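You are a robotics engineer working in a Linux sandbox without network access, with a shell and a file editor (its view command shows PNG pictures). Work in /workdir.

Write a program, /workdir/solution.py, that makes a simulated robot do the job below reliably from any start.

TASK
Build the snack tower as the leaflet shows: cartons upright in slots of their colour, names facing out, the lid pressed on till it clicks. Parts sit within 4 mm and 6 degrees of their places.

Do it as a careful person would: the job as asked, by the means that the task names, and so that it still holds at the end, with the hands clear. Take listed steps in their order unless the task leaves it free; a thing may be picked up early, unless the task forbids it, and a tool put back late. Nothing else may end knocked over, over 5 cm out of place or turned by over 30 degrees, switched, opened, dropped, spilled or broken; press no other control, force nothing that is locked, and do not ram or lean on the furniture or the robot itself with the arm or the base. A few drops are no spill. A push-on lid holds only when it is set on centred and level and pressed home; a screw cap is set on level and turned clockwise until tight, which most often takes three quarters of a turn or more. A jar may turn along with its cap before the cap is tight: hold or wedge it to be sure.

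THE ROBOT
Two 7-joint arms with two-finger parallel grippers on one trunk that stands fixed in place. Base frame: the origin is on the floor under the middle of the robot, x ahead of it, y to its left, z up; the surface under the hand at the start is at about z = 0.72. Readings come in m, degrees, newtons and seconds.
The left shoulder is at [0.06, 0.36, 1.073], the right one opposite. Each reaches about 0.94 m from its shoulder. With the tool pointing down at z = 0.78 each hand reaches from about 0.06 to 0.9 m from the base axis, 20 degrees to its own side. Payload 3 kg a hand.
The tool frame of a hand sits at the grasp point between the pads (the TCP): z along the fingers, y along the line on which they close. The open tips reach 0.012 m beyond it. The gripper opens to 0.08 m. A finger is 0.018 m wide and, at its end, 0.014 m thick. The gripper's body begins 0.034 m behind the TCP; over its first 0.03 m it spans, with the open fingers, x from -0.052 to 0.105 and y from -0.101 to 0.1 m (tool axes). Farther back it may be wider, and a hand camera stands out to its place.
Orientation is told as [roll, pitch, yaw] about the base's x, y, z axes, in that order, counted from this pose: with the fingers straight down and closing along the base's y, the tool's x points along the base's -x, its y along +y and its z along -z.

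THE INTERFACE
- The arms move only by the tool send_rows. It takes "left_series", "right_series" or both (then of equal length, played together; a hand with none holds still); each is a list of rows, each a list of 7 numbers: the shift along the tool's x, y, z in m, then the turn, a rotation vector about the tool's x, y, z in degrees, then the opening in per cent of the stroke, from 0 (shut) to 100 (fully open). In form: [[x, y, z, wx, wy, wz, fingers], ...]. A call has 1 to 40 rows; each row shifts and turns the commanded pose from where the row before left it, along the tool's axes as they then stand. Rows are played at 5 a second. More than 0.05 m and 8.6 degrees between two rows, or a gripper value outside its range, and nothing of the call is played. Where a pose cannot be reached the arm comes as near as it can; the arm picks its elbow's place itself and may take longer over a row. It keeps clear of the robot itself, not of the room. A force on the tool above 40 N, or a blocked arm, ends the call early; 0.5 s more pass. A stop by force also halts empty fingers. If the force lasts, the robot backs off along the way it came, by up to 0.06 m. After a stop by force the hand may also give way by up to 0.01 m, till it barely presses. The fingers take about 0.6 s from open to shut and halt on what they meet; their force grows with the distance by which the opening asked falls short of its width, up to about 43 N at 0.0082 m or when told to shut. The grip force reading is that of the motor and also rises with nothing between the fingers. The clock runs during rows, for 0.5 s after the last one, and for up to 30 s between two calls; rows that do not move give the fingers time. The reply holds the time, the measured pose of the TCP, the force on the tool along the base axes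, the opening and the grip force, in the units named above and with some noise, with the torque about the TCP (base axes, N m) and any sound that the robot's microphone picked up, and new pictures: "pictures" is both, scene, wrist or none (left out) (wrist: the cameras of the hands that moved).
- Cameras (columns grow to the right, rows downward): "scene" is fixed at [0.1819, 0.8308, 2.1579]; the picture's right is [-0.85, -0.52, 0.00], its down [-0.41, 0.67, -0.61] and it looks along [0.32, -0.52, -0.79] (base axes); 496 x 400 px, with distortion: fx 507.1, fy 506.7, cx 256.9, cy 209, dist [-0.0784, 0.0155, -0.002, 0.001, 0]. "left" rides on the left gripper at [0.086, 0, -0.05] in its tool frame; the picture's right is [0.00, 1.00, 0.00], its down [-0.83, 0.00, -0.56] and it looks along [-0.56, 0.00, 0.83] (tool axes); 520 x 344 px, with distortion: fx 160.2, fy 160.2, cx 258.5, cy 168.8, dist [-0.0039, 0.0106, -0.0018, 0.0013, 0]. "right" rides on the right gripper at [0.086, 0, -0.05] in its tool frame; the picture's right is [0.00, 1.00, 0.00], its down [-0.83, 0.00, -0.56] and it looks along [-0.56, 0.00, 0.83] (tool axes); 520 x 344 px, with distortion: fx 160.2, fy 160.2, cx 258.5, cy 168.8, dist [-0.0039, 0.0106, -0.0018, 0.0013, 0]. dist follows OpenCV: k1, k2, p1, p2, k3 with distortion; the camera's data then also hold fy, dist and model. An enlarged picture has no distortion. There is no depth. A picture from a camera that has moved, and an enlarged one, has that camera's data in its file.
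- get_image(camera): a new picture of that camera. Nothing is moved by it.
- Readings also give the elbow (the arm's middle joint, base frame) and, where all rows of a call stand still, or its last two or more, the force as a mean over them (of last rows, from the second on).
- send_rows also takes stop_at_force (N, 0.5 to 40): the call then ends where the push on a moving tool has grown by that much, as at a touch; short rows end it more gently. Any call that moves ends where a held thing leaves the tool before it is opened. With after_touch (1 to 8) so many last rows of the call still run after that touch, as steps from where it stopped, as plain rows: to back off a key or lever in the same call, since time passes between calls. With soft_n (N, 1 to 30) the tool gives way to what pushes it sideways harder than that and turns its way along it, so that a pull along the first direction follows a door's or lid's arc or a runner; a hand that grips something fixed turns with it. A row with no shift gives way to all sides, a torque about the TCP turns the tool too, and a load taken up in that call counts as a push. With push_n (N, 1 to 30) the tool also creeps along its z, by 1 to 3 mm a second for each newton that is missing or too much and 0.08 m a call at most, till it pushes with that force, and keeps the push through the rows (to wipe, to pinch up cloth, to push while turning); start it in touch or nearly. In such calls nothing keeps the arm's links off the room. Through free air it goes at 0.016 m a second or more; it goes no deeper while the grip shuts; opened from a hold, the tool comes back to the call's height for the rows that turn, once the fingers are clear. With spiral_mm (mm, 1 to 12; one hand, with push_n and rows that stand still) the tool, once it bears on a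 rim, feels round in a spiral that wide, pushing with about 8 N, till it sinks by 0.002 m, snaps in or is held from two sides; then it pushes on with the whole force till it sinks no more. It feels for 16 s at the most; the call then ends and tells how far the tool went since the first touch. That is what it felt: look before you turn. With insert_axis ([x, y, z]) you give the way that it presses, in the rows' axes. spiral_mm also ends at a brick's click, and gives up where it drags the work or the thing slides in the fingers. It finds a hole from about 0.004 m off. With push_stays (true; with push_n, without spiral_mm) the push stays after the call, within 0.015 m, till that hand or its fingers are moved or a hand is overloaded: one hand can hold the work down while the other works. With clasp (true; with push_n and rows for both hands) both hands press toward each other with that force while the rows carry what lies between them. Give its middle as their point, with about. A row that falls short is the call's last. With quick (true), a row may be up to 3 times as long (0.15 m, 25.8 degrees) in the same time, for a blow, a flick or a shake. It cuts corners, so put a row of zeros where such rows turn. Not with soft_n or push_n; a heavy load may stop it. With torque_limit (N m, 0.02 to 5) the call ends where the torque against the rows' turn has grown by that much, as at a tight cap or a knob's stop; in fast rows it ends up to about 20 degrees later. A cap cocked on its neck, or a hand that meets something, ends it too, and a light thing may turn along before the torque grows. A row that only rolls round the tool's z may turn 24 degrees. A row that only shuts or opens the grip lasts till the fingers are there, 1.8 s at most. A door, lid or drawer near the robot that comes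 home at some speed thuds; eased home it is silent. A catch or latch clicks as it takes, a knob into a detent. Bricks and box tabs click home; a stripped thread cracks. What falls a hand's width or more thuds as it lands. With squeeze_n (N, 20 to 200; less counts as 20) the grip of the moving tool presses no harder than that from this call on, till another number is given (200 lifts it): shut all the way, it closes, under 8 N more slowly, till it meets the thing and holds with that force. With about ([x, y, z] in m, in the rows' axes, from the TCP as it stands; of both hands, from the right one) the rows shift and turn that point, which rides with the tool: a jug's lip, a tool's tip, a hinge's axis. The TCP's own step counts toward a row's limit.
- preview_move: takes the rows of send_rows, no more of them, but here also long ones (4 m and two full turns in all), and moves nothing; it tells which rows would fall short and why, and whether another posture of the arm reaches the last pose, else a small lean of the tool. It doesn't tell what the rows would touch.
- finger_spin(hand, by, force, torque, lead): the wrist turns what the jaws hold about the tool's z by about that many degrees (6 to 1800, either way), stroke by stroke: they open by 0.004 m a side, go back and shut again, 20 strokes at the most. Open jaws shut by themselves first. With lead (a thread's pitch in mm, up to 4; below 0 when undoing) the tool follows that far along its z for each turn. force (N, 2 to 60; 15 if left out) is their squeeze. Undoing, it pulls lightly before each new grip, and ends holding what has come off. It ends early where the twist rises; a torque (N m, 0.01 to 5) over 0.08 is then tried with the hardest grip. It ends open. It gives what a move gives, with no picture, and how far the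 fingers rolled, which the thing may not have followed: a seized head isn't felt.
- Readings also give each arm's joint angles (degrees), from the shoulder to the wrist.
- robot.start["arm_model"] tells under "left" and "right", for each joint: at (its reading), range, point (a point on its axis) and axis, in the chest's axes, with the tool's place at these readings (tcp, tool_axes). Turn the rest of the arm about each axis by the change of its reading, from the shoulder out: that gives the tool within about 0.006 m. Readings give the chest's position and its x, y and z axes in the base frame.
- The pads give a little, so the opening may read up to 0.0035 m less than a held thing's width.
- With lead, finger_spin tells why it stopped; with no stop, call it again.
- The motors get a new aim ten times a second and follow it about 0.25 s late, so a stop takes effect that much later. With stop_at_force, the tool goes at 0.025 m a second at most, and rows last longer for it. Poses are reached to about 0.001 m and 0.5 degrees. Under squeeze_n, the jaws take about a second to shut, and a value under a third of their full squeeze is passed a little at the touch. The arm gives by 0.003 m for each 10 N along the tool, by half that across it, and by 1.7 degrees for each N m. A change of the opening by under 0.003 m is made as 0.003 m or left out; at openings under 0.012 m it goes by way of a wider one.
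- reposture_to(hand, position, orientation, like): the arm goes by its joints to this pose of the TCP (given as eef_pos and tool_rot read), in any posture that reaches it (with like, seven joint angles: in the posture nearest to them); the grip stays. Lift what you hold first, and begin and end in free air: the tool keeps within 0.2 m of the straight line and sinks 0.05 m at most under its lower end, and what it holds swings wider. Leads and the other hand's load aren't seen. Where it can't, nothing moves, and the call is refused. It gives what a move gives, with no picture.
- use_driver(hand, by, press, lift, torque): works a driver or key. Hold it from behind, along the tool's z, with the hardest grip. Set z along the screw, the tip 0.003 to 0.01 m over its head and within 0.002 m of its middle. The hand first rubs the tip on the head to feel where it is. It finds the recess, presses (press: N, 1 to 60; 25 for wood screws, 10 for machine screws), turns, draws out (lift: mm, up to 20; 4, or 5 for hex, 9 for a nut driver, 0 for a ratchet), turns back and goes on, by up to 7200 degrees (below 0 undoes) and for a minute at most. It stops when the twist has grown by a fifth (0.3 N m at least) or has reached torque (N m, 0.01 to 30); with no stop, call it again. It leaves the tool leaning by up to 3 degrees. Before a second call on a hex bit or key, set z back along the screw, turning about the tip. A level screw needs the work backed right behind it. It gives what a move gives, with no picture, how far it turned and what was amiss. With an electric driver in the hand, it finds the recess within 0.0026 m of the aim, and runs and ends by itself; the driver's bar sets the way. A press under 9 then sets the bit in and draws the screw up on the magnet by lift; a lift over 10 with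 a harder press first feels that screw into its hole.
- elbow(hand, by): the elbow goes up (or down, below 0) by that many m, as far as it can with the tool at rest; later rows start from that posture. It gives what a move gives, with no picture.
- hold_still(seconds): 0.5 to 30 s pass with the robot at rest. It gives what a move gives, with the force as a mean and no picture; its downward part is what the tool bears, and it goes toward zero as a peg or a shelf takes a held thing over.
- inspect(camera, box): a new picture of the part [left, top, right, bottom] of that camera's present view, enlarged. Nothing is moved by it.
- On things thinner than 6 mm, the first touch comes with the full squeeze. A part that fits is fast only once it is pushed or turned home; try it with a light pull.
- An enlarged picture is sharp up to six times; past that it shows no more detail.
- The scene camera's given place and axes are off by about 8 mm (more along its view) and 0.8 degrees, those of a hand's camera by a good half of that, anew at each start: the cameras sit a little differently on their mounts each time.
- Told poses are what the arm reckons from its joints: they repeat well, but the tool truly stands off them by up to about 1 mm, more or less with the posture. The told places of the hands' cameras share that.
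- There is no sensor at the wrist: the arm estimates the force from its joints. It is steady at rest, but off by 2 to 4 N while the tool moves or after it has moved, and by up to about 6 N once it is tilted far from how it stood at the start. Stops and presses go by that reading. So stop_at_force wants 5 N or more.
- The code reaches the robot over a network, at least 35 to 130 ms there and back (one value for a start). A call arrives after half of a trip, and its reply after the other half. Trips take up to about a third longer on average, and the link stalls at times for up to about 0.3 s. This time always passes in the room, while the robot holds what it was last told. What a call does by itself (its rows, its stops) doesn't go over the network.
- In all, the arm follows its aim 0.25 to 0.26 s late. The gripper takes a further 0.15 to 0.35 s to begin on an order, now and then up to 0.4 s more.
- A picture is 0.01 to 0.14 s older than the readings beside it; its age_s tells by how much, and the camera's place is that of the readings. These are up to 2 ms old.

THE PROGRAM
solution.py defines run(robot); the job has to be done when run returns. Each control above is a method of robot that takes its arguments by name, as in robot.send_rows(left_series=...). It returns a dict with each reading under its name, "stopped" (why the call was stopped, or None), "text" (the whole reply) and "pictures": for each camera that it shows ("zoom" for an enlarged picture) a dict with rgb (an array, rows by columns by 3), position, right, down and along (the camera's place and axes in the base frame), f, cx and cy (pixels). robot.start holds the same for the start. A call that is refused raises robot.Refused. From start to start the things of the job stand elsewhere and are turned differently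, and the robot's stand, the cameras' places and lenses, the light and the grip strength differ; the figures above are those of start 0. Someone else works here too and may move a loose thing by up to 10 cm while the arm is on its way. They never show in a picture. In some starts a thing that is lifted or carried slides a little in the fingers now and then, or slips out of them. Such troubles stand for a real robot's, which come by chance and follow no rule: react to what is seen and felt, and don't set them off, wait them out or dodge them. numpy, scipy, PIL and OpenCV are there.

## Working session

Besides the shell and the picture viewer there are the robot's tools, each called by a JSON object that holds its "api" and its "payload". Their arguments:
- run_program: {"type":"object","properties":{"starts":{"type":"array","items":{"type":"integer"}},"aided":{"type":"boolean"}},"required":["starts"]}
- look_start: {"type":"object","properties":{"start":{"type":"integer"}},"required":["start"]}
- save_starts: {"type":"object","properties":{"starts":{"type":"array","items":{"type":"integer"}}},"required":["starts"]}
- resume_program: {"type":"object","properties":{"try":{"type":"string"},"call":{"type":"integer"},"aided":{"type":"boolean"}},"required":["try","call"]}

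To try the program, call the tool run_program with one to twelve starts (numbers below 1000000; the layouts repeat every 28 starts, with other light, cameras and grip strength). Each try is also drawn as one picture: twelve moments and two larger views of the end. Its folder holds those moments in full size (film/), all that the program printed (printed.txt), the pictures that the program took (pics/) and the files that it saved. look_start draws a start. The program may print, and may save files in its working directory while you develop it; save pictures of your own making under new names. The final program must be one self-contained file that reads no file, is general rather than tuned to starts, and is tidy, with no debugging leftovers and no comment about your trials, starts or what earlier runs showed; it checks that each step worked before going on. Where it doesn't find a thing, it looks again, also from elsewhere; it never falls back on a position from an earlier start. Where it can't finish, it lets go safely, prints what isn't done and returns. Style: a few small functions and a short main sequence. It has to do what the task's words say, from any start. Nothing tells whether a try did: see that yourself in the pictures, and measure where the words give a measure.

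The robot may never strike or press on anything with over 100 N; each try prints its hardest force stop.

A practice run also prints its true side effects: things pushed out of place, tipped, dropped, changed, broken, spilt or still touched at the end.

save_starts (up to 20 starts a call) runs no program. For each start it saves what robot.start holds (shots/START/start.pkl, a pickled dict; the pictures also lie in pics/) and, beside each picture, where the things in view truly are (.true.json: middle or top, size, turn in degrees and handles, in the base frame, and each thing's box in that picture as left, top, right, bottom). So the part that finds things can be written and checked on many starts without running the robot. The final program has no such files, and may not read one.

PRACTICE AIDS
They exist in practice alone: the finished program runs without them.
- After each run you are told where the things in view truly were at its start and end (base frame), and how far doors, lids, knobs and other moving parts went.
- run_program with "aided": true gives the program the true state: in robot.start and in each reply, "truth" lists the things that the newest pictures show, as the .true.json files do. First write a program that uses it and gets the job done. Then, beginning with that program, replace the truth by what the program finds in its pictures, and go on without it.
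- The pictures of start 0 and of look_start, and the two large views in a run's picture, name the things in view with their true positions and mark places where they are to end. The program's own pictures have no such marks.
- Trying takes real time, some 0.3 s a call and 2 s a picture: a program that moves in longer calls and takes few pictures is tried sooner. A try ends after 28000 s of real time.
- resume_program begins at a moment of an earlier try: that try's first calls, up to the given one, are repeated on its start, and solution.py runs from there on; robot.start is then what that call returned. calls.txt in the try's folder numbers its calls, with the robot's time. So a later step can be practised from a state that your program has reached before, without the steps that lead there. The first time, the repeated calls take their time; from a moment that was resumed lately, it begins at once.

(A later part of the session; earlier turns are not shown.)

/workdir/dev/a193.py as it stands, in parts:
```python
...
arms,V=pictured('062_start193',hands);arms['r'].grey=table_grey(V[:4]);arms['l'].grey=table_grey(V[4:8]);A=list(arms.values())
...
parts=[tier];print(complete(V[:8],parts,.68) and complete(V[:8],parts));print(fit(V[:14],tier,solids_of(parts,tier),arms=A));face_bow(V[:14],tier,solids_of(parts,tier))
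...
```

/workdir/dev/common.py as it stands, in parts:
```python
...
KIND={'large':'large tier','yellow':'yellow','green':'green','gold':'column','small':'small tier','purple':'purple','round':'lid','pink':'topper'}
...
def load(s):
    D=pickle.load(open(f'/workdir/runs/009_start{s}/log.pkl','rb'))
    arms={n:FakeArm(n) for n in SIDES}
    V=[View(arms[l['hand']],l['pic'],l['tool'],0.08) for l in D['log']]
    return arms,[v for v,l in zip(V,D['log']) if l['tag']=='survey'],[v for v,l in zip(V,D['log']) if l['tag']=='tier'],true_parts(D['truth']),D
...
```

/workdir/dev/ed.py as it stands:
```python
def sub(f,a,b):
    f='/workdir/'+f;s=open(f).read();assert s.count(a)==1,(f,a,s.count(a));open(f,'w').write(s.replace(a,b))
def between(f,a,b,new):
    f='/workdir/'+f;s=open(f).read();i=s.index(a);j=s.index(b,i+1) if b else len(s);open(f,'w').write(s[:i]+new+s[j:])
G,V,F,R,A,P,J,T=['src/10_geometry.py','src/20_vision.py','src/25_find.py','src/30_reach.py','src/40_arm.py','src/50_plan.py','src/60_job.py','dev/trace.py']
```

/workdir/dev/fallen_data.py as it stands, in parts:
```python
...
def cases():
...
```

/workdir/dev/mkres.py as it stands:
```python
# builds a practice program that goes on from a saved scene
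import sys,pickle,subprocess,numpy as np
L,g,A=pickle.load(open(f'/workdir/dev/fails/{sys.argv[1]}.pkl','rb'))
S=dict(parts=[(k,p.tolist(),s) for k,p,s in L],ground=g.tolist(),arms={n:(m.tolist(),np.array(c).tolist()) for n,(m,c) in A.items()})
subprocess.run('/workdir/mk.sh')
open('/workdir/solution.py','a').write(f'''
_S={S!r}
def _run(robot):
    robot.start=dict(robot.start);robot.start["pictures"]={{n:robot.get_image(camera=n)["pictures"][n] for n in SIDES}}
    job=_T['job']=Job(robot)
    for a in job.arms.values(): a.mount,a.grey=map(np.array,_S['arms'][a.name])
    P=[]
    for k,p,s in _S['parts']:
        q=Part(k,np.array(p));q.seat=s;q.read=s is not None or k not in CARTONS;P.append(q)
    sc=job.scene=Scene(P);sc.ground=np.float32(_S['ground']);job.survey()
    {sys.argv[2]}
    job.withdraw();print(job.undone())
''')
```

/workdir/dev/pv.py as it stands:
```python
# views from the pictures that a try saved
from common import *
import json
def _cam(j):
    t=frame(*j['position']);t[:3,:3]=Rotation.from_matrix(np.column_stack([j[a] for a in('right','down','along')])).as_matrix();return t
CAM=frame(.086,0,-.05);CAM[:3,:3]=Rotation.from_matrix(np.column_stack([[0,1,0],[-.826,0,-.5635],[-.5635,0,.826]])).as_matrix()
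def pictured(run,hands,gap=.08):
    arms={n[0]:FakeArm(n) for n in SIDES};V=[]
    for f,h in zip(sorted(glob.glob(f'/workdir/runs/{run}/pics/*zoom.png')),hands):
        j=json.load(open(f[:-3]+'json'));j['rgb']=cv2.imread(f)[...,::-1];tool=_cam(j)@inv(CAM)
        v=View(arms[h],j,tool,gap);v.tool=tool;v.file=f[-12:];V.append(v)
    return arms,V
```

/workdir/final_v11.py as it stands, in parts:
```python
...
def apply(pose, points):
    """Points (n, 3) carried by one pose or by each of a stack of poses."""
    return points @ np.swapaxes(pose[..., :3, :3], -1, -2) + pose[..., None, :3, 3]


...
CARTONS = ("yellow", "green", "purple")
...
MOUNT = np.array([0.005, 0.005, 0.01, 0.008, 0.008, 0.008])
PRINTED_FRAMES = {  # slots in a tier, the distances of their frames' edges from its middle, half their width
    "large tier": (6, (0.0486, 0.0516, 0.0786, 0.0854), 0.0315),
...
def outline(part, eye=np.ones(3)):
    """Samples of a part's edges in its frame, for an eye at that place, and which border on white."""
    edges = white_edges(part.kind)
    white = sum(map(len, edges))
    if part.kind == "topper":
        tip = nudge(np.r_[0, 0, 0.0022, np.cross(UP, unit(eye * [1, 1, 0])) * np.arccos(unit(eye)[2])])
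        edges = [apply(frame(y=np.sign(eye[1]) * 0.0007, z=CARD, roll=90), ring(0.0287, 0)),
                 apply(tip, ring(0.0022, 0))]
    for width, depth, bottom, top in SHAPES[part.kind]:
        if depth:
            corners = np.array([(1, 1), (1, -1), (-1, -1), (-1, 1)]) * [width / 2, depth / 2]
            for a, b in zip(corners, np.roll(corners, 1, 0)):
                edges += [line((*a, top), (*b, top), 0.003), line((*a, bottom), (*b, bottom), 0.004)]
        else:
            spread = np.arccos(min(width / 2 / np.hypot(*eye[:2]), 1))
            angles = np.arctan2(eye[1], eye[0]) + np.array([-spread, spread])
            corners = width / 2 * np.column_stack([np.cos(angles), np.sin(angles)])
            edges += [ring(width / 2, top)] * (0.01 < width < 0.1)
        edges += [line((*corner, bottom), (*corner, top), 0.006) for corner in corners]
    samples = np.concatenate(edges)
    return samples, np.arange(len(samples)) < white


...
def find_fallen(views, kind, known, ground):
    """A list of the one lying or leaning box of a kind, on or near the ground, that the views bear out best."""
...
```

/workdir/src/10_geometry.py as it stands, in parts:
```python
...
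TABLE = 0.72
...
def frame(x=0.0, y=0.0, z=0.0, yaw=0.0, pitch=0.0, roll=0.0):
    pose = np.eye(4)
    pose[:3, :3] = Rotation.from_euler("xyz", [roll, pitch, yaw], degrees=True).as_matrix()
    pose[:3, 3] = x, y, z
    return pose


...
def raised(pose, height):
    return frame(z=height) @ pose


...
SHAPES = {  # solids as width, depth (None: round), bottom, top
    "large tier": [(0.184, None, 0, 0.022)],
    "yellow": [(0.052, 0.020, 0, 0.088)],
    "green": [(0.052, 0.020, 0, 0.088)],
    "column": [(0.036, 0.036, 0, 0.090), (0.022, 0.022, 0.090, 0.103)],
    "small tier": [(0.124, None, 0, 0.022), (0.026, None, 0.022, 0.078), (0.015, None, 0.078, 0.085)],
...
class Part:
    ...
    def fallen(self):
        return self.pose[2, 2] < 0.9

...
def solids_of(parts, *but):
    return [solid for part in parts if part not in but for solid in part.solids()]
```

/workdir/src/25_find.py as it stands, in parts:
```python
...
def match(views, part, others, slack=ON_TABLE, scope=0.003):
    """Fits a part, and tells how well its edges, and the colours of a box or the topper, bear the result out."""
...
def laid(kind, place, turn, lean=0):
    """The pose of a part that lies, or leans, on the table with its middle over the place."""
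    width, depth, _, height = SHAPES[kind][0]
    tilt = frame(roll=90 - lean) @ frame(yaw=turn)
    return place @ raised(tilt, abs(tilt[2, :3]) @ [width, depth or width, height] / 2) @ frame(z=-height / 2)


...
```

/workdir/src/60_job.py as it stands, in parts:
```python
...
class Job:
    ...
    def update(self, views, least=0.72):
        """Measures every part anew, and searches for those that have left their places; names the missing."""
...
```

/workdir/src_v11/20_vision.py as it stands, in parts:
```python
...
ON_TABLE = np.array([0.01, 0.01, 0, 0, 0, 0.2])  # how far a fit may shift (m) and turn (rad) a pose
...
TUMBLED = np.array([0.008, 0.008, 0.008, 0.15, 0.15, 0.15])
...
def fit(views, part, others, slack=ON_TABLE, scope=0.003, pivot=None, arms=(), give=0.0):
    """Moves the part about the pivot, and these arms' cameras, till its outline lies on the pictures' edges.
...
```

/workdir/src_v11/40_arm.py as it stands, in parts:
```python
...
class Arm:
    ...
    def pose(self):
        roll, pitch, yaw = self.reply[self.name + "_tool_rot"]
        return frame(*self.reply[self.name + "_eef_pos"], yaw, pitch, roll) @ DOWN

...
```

View /workdir/o.png

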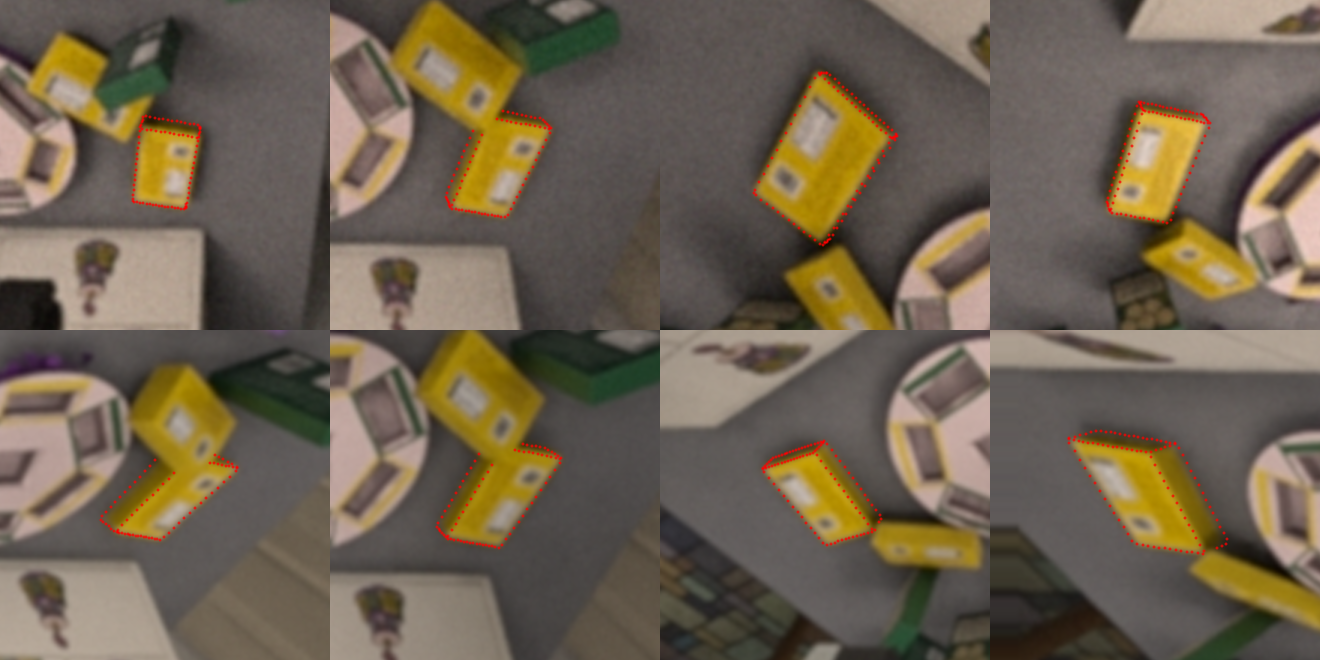

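```bash
cd /workdir/dev; cat > e193.py <<'E'
exec(open('a193.py').read().split("if __name__")[0])
Y=[p for p in parts if p.kind=='yellow']
def size(W,p,K,slack):
    R=[]
    for w,d in product((.048,.049,.05,.051,.052,.053),(.016,.017,.018,.019,.02,.021)):
        SHAPES['yellow'][0]=(w,d,0,.088);q=copy(p)
        if slack is ON_TABLE and p.fallen(): q.pose=raised(q.pose,(d-.02)/2)
        R.append((round(float(fit(W,q,K,slack)),3),w,d))
    SHAPES['yellow'][0]=(.052,.02,0,.088);return sorted(R)[-3:]
for p in Y: print('standing',p.pose[:2,3].round(2),size(V[:16],p,solids_of(parts,p),ON_TABLE))
parts[:]=[p for p in parts if not(p.kind=='yellow' and p.pose[0,3]>.6)]
W=V[66:78]
r=Part('yellow',laid('yellow',frame(.6337,.158,TABLE,145),-27));match(W,r,solids_of(parts),TUMBLED);print('rolled',size(W,r,solids_of(parts),TUMBLED));parts.append(r)
p=Part('yellow',laid('yellow',frame(.7232,.228,TABLE,160),0));fit(V[16:26],p,solids_of(parts),scope=.01);print('after 1',size(V[16:26],p,solids_of(parts),ON_TABLE))
p=Part('yellow',laid('yellow',frame(.7216,.2084,TABLE,80),0));fit(W,p,solids_of(parts),scope=.01);print('after 3',size(W,p,solids_of(parts),ON_TABLE))
E
OMP_NUM_THREADS=1 python3 -u e193.py; cat grip_test.py | head -40; python3 - <<'E'
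import glob,pickle,collections
C=collections.Counter()
for f in sorted(glob.glob('/workdir/runs/0[2-3]*/log.pkl')):
    D=pickle.load(open(f,'rb'))
    if 'views' not in D: continue
    S=set()
    for v in D['views']:
        for t in v.get('truth') or []:
            if 'carton' in t['name'] and abs((t.get('tilt') or 0)-90)<1 and t['centre'][2]<.735: S.add((t['name'][:6],t['centre'][2],tuple(t['size'])))
    C.update(S)
print(C)
E
```

```text
[]
0.8101778878630939
standing [0.68 0.19] [(0.826, 0.05, 0.02), (0.829, 0.051, 0.02), (0.831, 0.051, 0.018)]
standing [0.73 0.27] [(0.827, 0.051, 0.018), (0.828, 0.051, 0.019), (0.833, 0.051, 0.02)]
standing [0.43 0.26] [(0.814, 0.051, 0.019), (0.819, 0.05, 0.02), (0.843, 0.051, 0.02)]
rolled [(0.816, 0.05, 0.02), (0.816, 0.052, 0.02), (0.818, 0.051, 0.019)]
after 1 [(0.887, 0.051, 0.017), (0.895, 0.051, 0.018), (0.903, 0.052, 0.017)]
after 3 [(0.776, 0.048, 0.018), (0.788, 0.049, 0.018), (0.82, 0.05, 0.018)]
def _run(robot):
    job=Job(robot);job.first_survey();sc=job.scene;done=[]
    for kinds,wide,short,opt in PLAN:
        ms=[]
        for p in sc.loose(kinds):
            if p not in done:
                g=grips(p.kind);g=g[(g.width>.03)==wide];c=efforts(g,[p.pose],PICK_PLAY,sc.solids(p))[0];ms.append(Move(c.min(),p,g[c.argmin()],p.pose))
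        m=cheapest(ms)
        if m.cost==np.inf: print('none');continue
        done.append(m.part);arm=job.reach_for(m);s='%s w%.0f'%(m.part.kind,m.grip.width*1000);n=arm.name
        for d in short:
            arm.fingers(m.grip.width-d/1000,**opt);r=arm.reply;s+='\n   -%.1f:'%d
            for i in range(4):
                s+=' %.1f/%.1f%s%s'%(r[n+'_finger_gap']*1000,r[n+'_grasp_force'],'!' if r['stopped'] else '',r.get('heard') or '');r=robot.hold_still(seconds=[.5,1,4,.5][i])
        print(s);arm.fingers(m.grip.width+PICK_PLAY);arm.slide(raised(arm.aim,HOVER))
    job.withdraw()
S=dict(squeeze_n=20);YG=('yellow','green')
PLAN=[(YG,True,[4.5],S),(YG,True,[3],S),(YG,True,[2],S),(YG,False,[4.5],S),(YG,False,[2.5],S),(YG,False,[1.5],S),(['purple'],True,[4.5],S),(['purple'],True,[2],S),(['purple'],False,[4.5],S),(['purple'],False,[2],S)]
Counter({('purple', 0.728, (0.038, 0.016, 0.07)): 5, ('yellow', 0.73, (0.052, 0.02, 0.088)): 5, ('green ', 0.73, (0.052, 0.02, 0.088)): 2, ('yellow', 0.729, (0.052, 0.02, 0.088)): 2, ('green ', 0.729, (0.052, 0.02, 0.088)): 1})
```

```bash
cd /workdir; for f in $(grep -l "^yellow w\|^green w\|^purple w" runs/*/printed.txt); do echo "== $f"; grep "^PLAN\|^S=" $(dirname $f)/solution.py | cut -c1-330; cut -c1-150 $f | head -70; done; grep -il "crack\|crunch\|crush" runs/*/log.txt runs/*/printed.txt | head -20
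```

```text
== runs/022_start10/printed.txt
the fingers missed the green
the fingers missed the column
the fingers missed the topper
yellow wafer carton [0.632, 0.129, 0.73] -97.0 90 [0.052, 0.02, 0.088]
real 221s cpu 14s views 31
== runs/022_start12/printed.txt
a purple is not where it was
yellow wafer carton [0.487, -0.234, 0.739] -178.0 90 [0.052, 0.02, 0.088]
green cracker carton [0.715, 0.239, 0.739] 71.0 81 [0.052, 0.02, 0.088]
gold square column [0.704, 0.076, 0.76] 49.0 90 [0.036, 0.036, 0.103]
purple sweet carton [0.647, 0.222, 0.728] -81.0 90 [0.038, 0.016, 0.07]
purple sweet carton [0.773, -0.195, 0.728] 43.0 90 [0.038, 0.016, 0.07]
purple sweet carton [0.54, -0.273, 0.728] -154.0 90 [0.038, 0.016, 0.07]
real 253s cpu 15s views 41
== runs/022_start3/printed.txt
green cracker carton [0.665, 0.053, 0.73] 24.0 90 [0.052, 0.02, 0.088]
yellow wafer carton [0.647, -0.156, 0.73] 48.0 90 [0.052, 0.02, 0.088]
gold square column [0.525, -0.164, 0.738] -93.0 90 [0.036, 0.036, 0.103]
purple sweet carton [0.854, -0.265, 0.739] -155.0 90 [0.038, 0.016, 0.07]
purple sweet carton [0.751, -0.243, 0.728] -17.0 90 [0.038, 0.016, 0.07]
pink thank-you topper [0.599, -0.397, 0.749] -89.0 90 [0.062, 0.005, 0.109]
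real 277s cpu 15s views 41
== runs/029_start56/printed.txt
S=dict(squeeze_n=20);YG=('yellow','green')
PLAN=[(YG,True,[4.5],S),(YG,True,[3],S),(YG,True,[2],S),(YG,False,[4.5],S),(YG,False,[2.5],S),(YG,False,[1.5],S),(['purple'],True,[4.5],S),(['purple'],True,[2],S),(['purple'],False,[4.5],S),(['purple'],False,[2],S)]
green w52
   -4.5: 49.4/7.8 49.4/7.9 49.4/8.0 49.4/7.4
green w52
   -3.0: 50.4/6.3 50.4/7.1 50.4/7.4 50.4/6.5
yellow w52
   -2.0: 51.0/3.4 51.0/3.6 51.0/3.8 51.0/3.8
yellow w20
   -4.5: 18.2/15.2 18.2/15.4 18.2/14.9 18.2/14.8
yellow w20
   -2.5: 19.2/9.0 19.2/9.3 19.2/9.6 19.2/9.1
none
purple w38
   -4.5: 37.2/16.4 37.2/16.5 37.2/17.1 37.2/16.5
purple w38
   -2.0: 37.7/8.8 37.7/8.3 37.7/8.9 37.7/8.9
purple w16
   -4.5: 15.6/20.5 15.6/19.9 15.6/20.3 15.6/20.0
purple w16
   -2.0: 15.9/6.6 15.9/7.6 15.9/7.1 15.9/7.5
real 284s cpu 16s views 23
runs/016_start1/log.txt
runs/016_start2/log.txt
runs/016_start3/log.txt
runs/016_start5/log.txt
runs/016_start6/log.txt
runs/016_start7/log.txt
runs/022_start0/log.txt
runs/022_start12/log.txt
runs/022_start3/log.txt
runs/026_start56/log.txt
runs/026_start59/log.txt
runs/031_start61/log.txt
runs/032_start56/log.txt
runs/032_start59/log.txt
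runs/032_start64/log.txt
runs/032_start67/log.txt
runs/033_start87/log.txt
runs/002_start0/printed.txt
runs/022_start0/printed.txt
runs/022_start12/printed.txt
```

```bash
cd /workdir; for f in runs/03[1-9]*/log.txt runs/04*/log.txt runs/05*/log.txt; do grep -i -B8 "crack" $f | grep -i "crack\| take " | sed "s|^|$(dirname $f | cut -c6-) |" | cut -c1-170; done; echo; ls runs/0[3-5]*/log.txt | cut -c6-8 | uniq -c | tr '\n' ' '; echo; grep -i "crack" runs/002_start0/printed.txt | head -3 | cut -c1-400; grep -n "def grasp" -A12 runs/033_start87/solution.py | head -16
```

```text
031_start61  224.2 take green cost 0.2 side -1 tilt 10 w20 (0.4694 -0.0008 0.7200 y49.6 t0.0) -> 0 (0.6725 -0.0765 0.7260 y-30.0 t0.0) call 108
031_start61  244.6 MOVED call 115 green cracker carton [0.471, 0.004, 0.764] 49.0 tilt 0
032_start56  242.1 take green cost 0.0 side 1 tilt 0 w20 (0.6964 0.1522 0.7200 y-83.9 t0.0) -> None (0.6964 0.1522 0.8000 y-83.9 t0.0) call 98
032_start56  268.2 MOVED call 109 green cracker carton [0.628, 0.152, 0.729] -91.0 tilt 90
032_start59  283.1 take green cost 0.1 side -1 tilt 0 w20 (0.5832 0.0494 0.7200 y101.5 t0.0) -> None (0.5832 0.0494 0.8000 y101.5 t0.0) call 117
032_start59  296.5 MOVED call 125 green cracker carton [0.611, 0.054, 0.765] 103.0 tilt 6
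032_start59  297.9 MOVED call 126 green cracker carton [0.607, 0.053, 0.764] 103.0 tilt 1
032_start64  114.2 MOVED call 46 green cracker carton [0.579, 0.093, 0.756] -26.0 tilt 75
032_start67   74.0 take green cost 0.0 side 1 tilt 0 w20 (0.7880 0.1708 0.7200 y100.0 t0.0) -> None (0.7880 0.1708 0.8000 y100.0 t0.0) call 31
032_start67  101.3 MOVED call 40 green cracker carton [0.769, 0.158, 0.764] 94.0 tilt 1
033_start87  200.5 take green cost 0.1 side -1 tilt 0 w20 (0.6492 0.1027 0.7200 y67.7 t0.0) -> 1 (0.7599 -0.0304 0.7260 y176.9 t0.0) call 95
033_start87  221.7     !call 102 right stopped: None heard: crack F [-0.9, -0.2, 0.3] [0.6486, 0.1037, 0.7955] gap 0.0157
033_start87  238.4 take green cost 1.5 side -1 tilt 20 w20 (0.5838 0.0497 0.7200 y101.4 t0.0) -> 2 (0.6977 -0.1244 0.7260 y-63.1 t0.0) call 113
033_start87  253.5     !call 119 right stopped: None heard: crack F [-1.3, -0.4, 3.8] [0.5835, 0.05, 0.7973] gap 0.0151
033_start87  499.9 take green cost 10.2 side 1 tilt 10 w20 (0.8261 0.1046 0.7200 y-3.8 t0.0) -> None (0.8250 0.1050 0.7200 y0.0 t0.0) call 303
033_start87  507.9     !call 309 left stopped: None heard: crack F [0.6, 2.1, 4.7] [0.8261, 0.1045, 0.7968] gap 0.0157

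      6 030       4 031       4 032      12 033       4 034       3 036       6 037       1 039       1 040       1 041       1 042       1 043       1 048       1 050       1 051       1 053       1 055       1 056 
[{'name': 'large round tier', 'centre': [0.796, -0.07, 0.731], 'size': [0.181, 0.201, 0.022], 'yaw': -90.0, 'tilt': 0, 'foot_top_z': [0.72, 0.742]}, {'name': 'yellow wafer carton', 'centre': [0.611, -0.099, 0.764], 'size': [0.052, 0.02, 0.088], 'yaw': -27.0, 'tilt': 0, 'foot_top_z': [0.72, 0.808]}, {'name': 'green cracker carton', 'centre': [0.803, 0.101, 0.764], 'size': [0.052, 0.02, 0.088], 'yaw
735:    def grasp(self, kind, width):
736-        """Shuts the fingers on a part; on a carton step by step, and only so far that it stays whole."""
737-        if kind not in CARTONS:
738-            return self.fingers(0, squeeze_n=200)
739-        for opening in np.arange(width - 0.0045, 0.008, -0.003):
740-            self.fingers(opening, squeeze_n=20)
741-            if self.gap() - opening > 0.002 or width > FRAIL:
742-                break
743-
744-    def travel(self, end, solids):
745-        """Goes to the pose clear of the solids, and arrives with the elbow up, where the arm is truest."""
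746-        if not self.play(route(self.side, self.aim, end, self.balls(), solids)):
747-            raise Surprise(self.reply["stopped"])
```

```bash
cd /workdir; printf 'def run(robot):\n    robot.hold_still(seconds=0.5)\n' > solution.py
```

```text
(no output)
```

{"api": "resume_program", "payload": {"try": "033_start87", "call": 113}}

```text
refused: try: one of 062_start292, 062_start297, 062_start287, 062_start295, 062_start293, 062_start288, 062_start294, 062_start291, 062_start290, 062_start289, 062_start296, 062_start193
```

```bash
cd /workdir; sed -n 44,51p runs/062_start193/calls.txt | tr '\n' ';'; cat > solution.py <<'E'
def run(robot):
    r = robot.start
    print(r["left_finger_gap"], r["left_grasp_force"])
    for opening in (12.4, 9, 0):
        r = robot.send_rows(left_series=[[0, 0, 0, 0, 0, 0, opening / 0.8]] * 6, squeeze_n=200)
        print(opening, r["left_finger_gap"], r["left_grasp_force"], r.get("heard"))
        if r.get("heard"):
            break
    robot.send_rows(left_series=[[0, 0, 0, 0, 0, 0, 40]] * 6)
E
```

```text
44 122.5 s elbow;45 123.4 s send_rows;46 123.5 s inspect;47 124.8 s send_rows;48 127.5 s send_rows;49 129.1 s send_rows;50 130.4 s send_rows;51 131.6 s send_rows;
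```

{"api": "resume_program", "payload": {"try": "062_start193", "call": 49}}

```text
start 193: the program ran to its end; ended at 133 s after 2 calls; force stops 0; side effects: st wafer1 broken; picture: runs/063_start193/film.png
truly, at the start (base frame, m): large round tier middle [0.675, 0.038, 0.731], turned -86.0 degrees; yellow wafer carton middle [0.725, 0.273, 0.764], turned -12.0 degrees; green cracker carton middle [0.511, 0.193, 0.764], turned 73.0 degrees; yellow wafer carton middle [0.676, 0.19, 0.764], turned -31.0 degrees; green cracker carton middle [0.51, 0.273, 0.764], turned -167.0 degrees; yellow wafer carton middle [0.429, 0.256, 0.764], turned -80.0 degrees; green cracker carton middle [0.596, 0.204, 0.764], turned 115.0 degrees; gold square column middle [0.477, 0.0, 0.771], turned 20.0 degrees; small round tier middle [0.664, -0.286, 0.762], turned -4.0 degrees; purple sweet carton middle [0.522, 0.12, 0.755], turned -26.0 degrees; purple sweet carton middle [0.497, 0.064, 0.755], turned -73.0 degrees; purple sweet carton middle [0.549, -0.319, 0.755], turned -34.0 degrees; purple sweet carton middle [0.466, -0.275, 0.755], turned -152.0 degrees; pink thank-you topper middle [0.576, -0.245, 0.78], turned -90.0 degrees; round lid with gold knob middle [0.524, -0.135, 0.738], turned -84.0 degrees; banknote on a skewer middle [0.552, -0.4, 0.849], turned -90.0 degrees
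truly, at the end (base frame, m): large round tier middle [0.675, 0.038, 0.731], turned -86.0 degrees; yellow wafer carton middle [0.725, 0.271, 0.764], turned -13.0 degrees; green cracker carton middle [0.511, 0.193, 0.764], turned 73.0 degrees; yellow wafer carton middle [0.676, 0.19, 0.764], turned -31.0 degrees; green cracker carton middle [0.51, 0.273, 0.764], turned -167.0 degrees; yellow wafer carton middle [0.429, 0.256, 0.764], turned -80.0 degrees; green cracker carton middle [0.596, 0.204, 0.764], turned 115.0 degrees; gold square column middle [0.477, 0.0, 0.771], turned 20.0 degrees; small round tier middle [0.664, -0.286, 0.762], turned -4.0 degrees; purple sweet carton middle [0.522, 0.12, 0.755], turned -26.0 degrees; purple sweet carton middle [0.497, 0.064, 0.755], turned -73.0 degrees; purple sweet carton middle [0.549, -0.319, 0.755], turned -34.0 degrees; purple sweet carton middle [0.466, -0.275, 0.755], turned -152.0 degrees; pink thank-you topper middle [0.576, -0.245, 0.78], turned -90.0 degrees; round lid with gold knob middle [0.524, -0.135, 0.738], turned -84.0 degrees; banknote on a skewer middle [0.492, -0.445, 0.849], turned -90.0 degrees
0.0176 15.7
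12.4 0.015 17.3 crack
```

```bash
cd /workdir; cp final_v11.py solution.py; cd dev; python3 - <<'E'
from ed import *
sub(V,'''            corners = np.array([(1, 1), (1, -1), (-1, -1), (-1, 1)]) * [width / 2, depth / 2]
''','''            dent = DENT * (part.kind in CARTONS and part.fallen())
            corners = np.array([(1, 1), (1, -1), (-1, -1), (-1, 1)]) * [width - dent, depth - dent] / 2
''')
sub(V,'PRINTED_FRAMES = {','DENT = 0.0015  # a carton that fell from the fingers is about this much thinner\nPRINTED_FRAMES = {')
E
cat > f193.py <<'E'
exec(open('a193.py').read().split("if __name__")[0])
import common
from fallen_data import cases
def shares(W,p,K,slack):
    o=[]
    for d in (0,.001,.0015,.002,.0025):
        common.DENT=d;o.append('%.2f'%match(W,copy(p),K,slack))
    common.DENT=.0015;return ' '.join(o)
parts[:]=[p for p in parts if not(p.kind=='yellow' and p.pose[0,3]>.6)]
W=V[69:77]
r=Part('yellow',laid('yellow',frame(.6337,.158,TABLE,145),-27));match(W,r,solids_of(parts),TUMBLED);print('rolled',shares(W,r,solids_of(parts),TUMBLED))
q=Part('yellow',laid('yellow',frame(.6337,.158,TABLE,145),0));print('  false flat',shares(W,q,solids_of(parts),ON_TABLE));parts.append(r)
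p=Part('yellow',laid('yellow',frame(.7232,.228,TABLE,160),0));fit(V[16:24],p,solids_of(parts),scope=.01);print('after 1',shares(V[16:24],p,solids_of(parts),ON_TABLE),'|',shares(V[25:26],p,solids_of(parts),ON_TABLE))
p=Part('yellow',laid('yellow',frame(.7216,.2084,TABLE,80),0));fit(W,p,solids_of(parts),scope=.01);print('after 3',shares(W,p,solids_of(parts),ON_TABLE),'|',shares(V[68:69],p,solids_of(parts),ON_TABLE))
for run,V,W,T in cases():
    parts=list(W[-1].parts)
    for t in sorted(T,key=lambda t:-t['size'][1]):
        k=KIND[t['name'].split()[0]]
        if k=='topper': continue
        t0=time.time();K=solids_of(parts);F=find_fallen(W,k,K,cv2.convexHull(np.float32([(.4,-.6),(.4,.4),(1,.4),(1,-.6)])),.65);parts+=F
        s='%s %s z%.3f %.0fs'%(run,k,t['centre'][2],time.time()-t0)
        for p in F:
            c=apply(p.pose,np.array([[0,0,SHAPES[k][-1][3]/2]]))[0]
            e=min([c-t['centre'] for t in T if KIND[t['name'].split()[0]]==k],key=np.linalg.norm)
            s+=' slopes %s err %s '%(np.degrees(np.arcsin(p.pose[2,:3].clip(-1,1))).round(),(e*1000).round())+shares(W,p,K,ON_TABLE)
        print(s)
E
OMP_NUM_THREADS=1 python3 -u f193.py > f193.txt 2>&1 &
cd /workdir; python3 dev/mkres.py 193a "job.build()"
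```

```text
1675 solution.py
```

{"api": "resume_program", "payload": {"try": "062_start193", "call": 197, "aided": true}}

```text
start 193: the program ran to its end; ended at 521 s after 4 calls; force stops 1, the hardest at 46 N; side effects: none; picture: runs/064_start193/film.png
truly, at the start (base frame, m): large round tier middle [0.675, 0.038, 0.731], turned -86.0 degrees; yellow wafer carton middle [0.725, 0.273, 0.764], turned -12.0 degrees; green cracker carton middle [0.511, 0.193, 0.764], turned 73.0 degrees; yellow wafer carton middle [0.676, 0.19, 0.764], turned -31.0 degrees; green cracker carton middle [0.51, 0.273, 0.764], turned -167.0 degrees; yellow wafer carton middle [0.429, 0.256, 0.764], turned -80.0 degrees; green cracker carton middle [0.596, 0.204, 0.764], turned 115.0 degrees; gold square column middle [0.477, 0.0, 0.771], turned 20.0 degrees; small round tier middle [0.664, -0.286, 0.762], turned -4.0 degrees; purple sweet carton middle [0.522, 0.12, 0.755], turned -26.0 degrees; purple sweet carton middle [0.497, 0.064, 0.755], turned -73.0 degrees; purple sweet carton middle [0.549, -0.319, 0.755], turned -34.0 degrees; purple sweet carton middle [0.466, -0.275, 0.755], turned -152.0 degrees; pink thank-you topper middle [0.576, -0.245, 0.78], turned -90.0 degrees; round lid with gold knob middle [0.524, -0.135, 0.738], turned -84.0 degrees; banknote on a skewer middle [0.552, -0.4, 0.849], turned -90.0 degrees
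truly, at the end (base frame, m): large round tier middle [0.675, 0.038, 0.731], turned -86.0 degrees; yellow wafer carton middle [0.719, -0.015, 0.77], turned 34.0 degrees; green cracker carton middle [0.511, 0.193, 0.764], turned 73.0 degrees; yellow wafer carton middle [0.676, 0.19, 0.764], turned -31.0 degrees; green cracker carton middle [0.51, 0.273, 0.764], turned -167.0 degrees; yellow wafer carton middle [0.429, 0.256, 0.764], turned -80.0 degrees; green cracker carton middle [0.596, 0.204, 0.764], turned 115.0 degrees; gold square column middle [0.477, 0.0, 0.771], turned 20.0 degrees; small round tier middle [0.664, -0.286, 0.762], turned -4.0 degrees; purple sweet carton middle [0.522, 0.12, 0.755], turned -26.0 degrees; purple sweet carton middle [0.498, 0.065, 0.755], turned -77.0 degrees; purple sweet carton middle [0.549, -0.319, 0.755], turned -34.0 degrees; purple sweet carton middle [0.466, -0.275, 0.755], turned -152.0 degrees; pink thank-you topper middle [0.576, -0.245, 0.78], turned -90.0 degrees; round lid with gold knob middle [0.524, -0.135, 0.738], turned -84.0 degrees; banknote on a skewer middle [0.492, -0.445, 0.849], turned -90.0 degrees
 try: return f(self,*a,**k)
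                ~^^^^^^^^^^^^^
  File "solution.py", line 1250, in survey
    views = views[-2 * len(OVERVIEW):] + self.overview(shift)
                                         ~~~~~~~~~~~~~^^^^^^^
  File "solution.py", line 1179, in overview
    arm.travel(within_reach(side, [raised(arm.aim, 0.99 - arm.aim[2, 3])])[0], self.solids())
    ~~~~~~~~~~^^^^^^^^^^^^^^^^^^^^^^^^^^^^^^^^^^^^^^^^^^^^^^^^^^^^^^^^^^^^^^^^^^^^^^^^^^^^^^^
  File "solution.py", line 816, in travel
    raise Surprise(f"the {self.name} arm fell short")
<run_path>.Surprise: the left arm fell short

real 4s cpu 1s views 0
```

```bash
cd /workdir; cut -c1-250 runs/064_start193/log.txt | head -12; for r in 059 062 064; do echo $r; sed -n '49,52p;196,201p' runs/${r}_start193/calls.txt | tr '\n' ';'; echo; done; cat dev/f193.txt
```

```text
   0.0 survey call 2
 520.7 REPOSTURE left None
 520.7 RAISED Surprise the left arm fell short
 520.7 Traceback (most recent call last):
  File "solution.py", line 1671, in run
    try: _run(_R[0])
         ~~~~^^^^^^^
  File "solution.py", line 1685, in _run
    sc=job.scene=Scene(P);sc.ground=np.float32(_S['ground']);job.survey()
                                                             ~~~~~~~~~~^^
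  File "solution.py", line 1657, in g
    try: return f(self,*a,**k)
059
49 142.2 s send_rows;50 146.6 s send_rows;51 146.7 s inspect;52 147.8 s send_rows;196 447.2 s send_rows;197 450.6 s send_rows;198 450.6 s inspect;199 451.7 s send_rows;200 455.0 s send_rows;201 455.3 s inspect;
062
49 129.1 s send_rows;50 130.4 s send_rows;51 131.6 s send_rows;52 133.1 s send_rows;196 542.9 s send_rows;197 543.0 s inspect;198 577.3 s send_rows;199 577.4 s inspect;200 584.8 s send_rows;201 585.9 s elbow;
064
49 129.1 s send_rows;50 133.5 s send_rows;51 134.7 s send_rows;52 136.2 s send_rows;196 515.1 s send_rows;197 515.2 s inspect;198 515.2 s get_image;199 515.3 s get_image;200 516.3 s send_rows;201 520.7 s reposture_to;
[]
0.8101778878630939
rolled 0.81 0.83 0.81 0.80 0.79
  false flat 0.69 0.59 0.61 0.63 0.65
after 1 0.78 0.85 0.88 0.90 0.89 | 0.83 0.67 0.81 0.97 1.00
after 3 0.67 0.70 0.72 0.71 0.64 | 0.57 0.69 0.56 0.66 0.72
022_start0 column z0.738 62s slopes [ 0. 90.  0.] err [-1. -1. -0.] 0.88 0.88 0.88 0.88 0.88
022_start0 green z0.753 61s slopes [ 1. 53. 37.] err [ 1. 10. -2.] 0.63 0.77 0.74 0.75 0.75
022_start0 purple z0.739 51s slopes [46. 11. 42.] err [-1. 12.  8.] 0.61 0.76 0.81 0.94 0.79
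```

View /workdir/runs/064_start193/film.png

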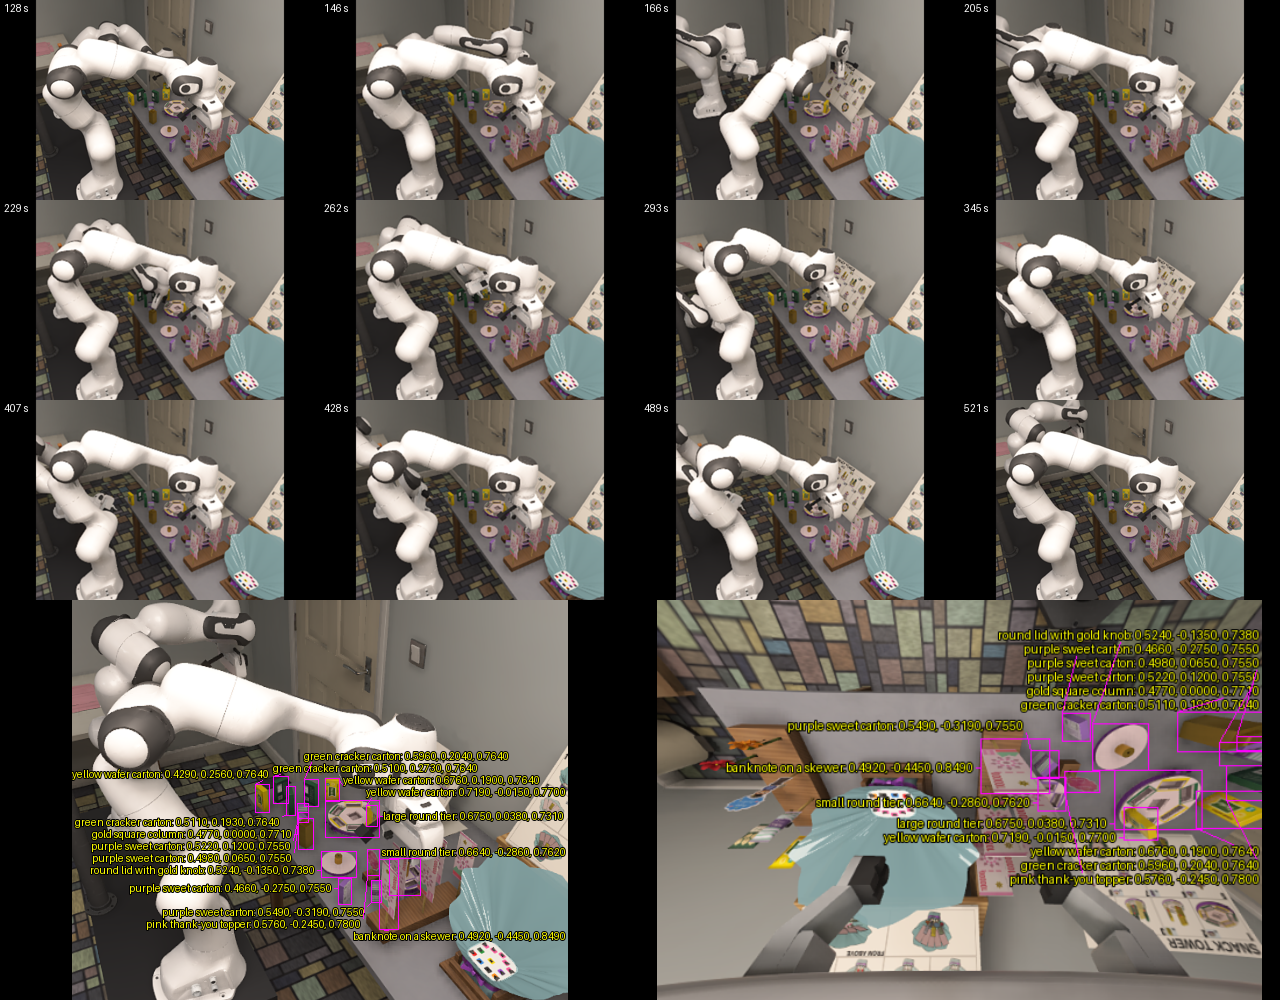

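```bash
cd /workdir && cp final_v11.py solution.py && wc -l solution.py src/*.py && cat dev/f193.txt | head -80; pgrep -af python | head
```

```text
  1560 solution.py
   171 src/10_geometry.py
   190 src/20_vision.py
   238 src/25_find.py
    95 src/30_reach.py
   156 src/40_arm.py
   290 src/50_plan.py
   444 src/60_job.py
  3144 total
[]
0.8101778878630939
rolled 0.81 0.83 0.81 0.80 0.79
  false flat 0.69 0.59 0.61 0.63 0.65
after 1 0.78 0.85 0.88 0.90 0.89 | 0.83 0.67 0.81 0.97 1.00
after 3 0.67 0.70 0.72 0.71 0.64 | 0.57 0.69 0.56 0.66 0.72
022_start0 column z0.738 62s slopes [ 0. 90.  0.] err [-1. -1. -0.] 0.88 0.88 0.88 0.88 0.88
022_start0 green z0.753 61s slopes [ 1. 53. 37.] err [ 1. 10. -2.] 0.63 0.77 0.74 0.75 0.75
022_start0 purple z0.739 51s slopes [46. 11. 42.] err [-1. 12.  8.] 0.61 0.76 0.81 0.94 0.79
```

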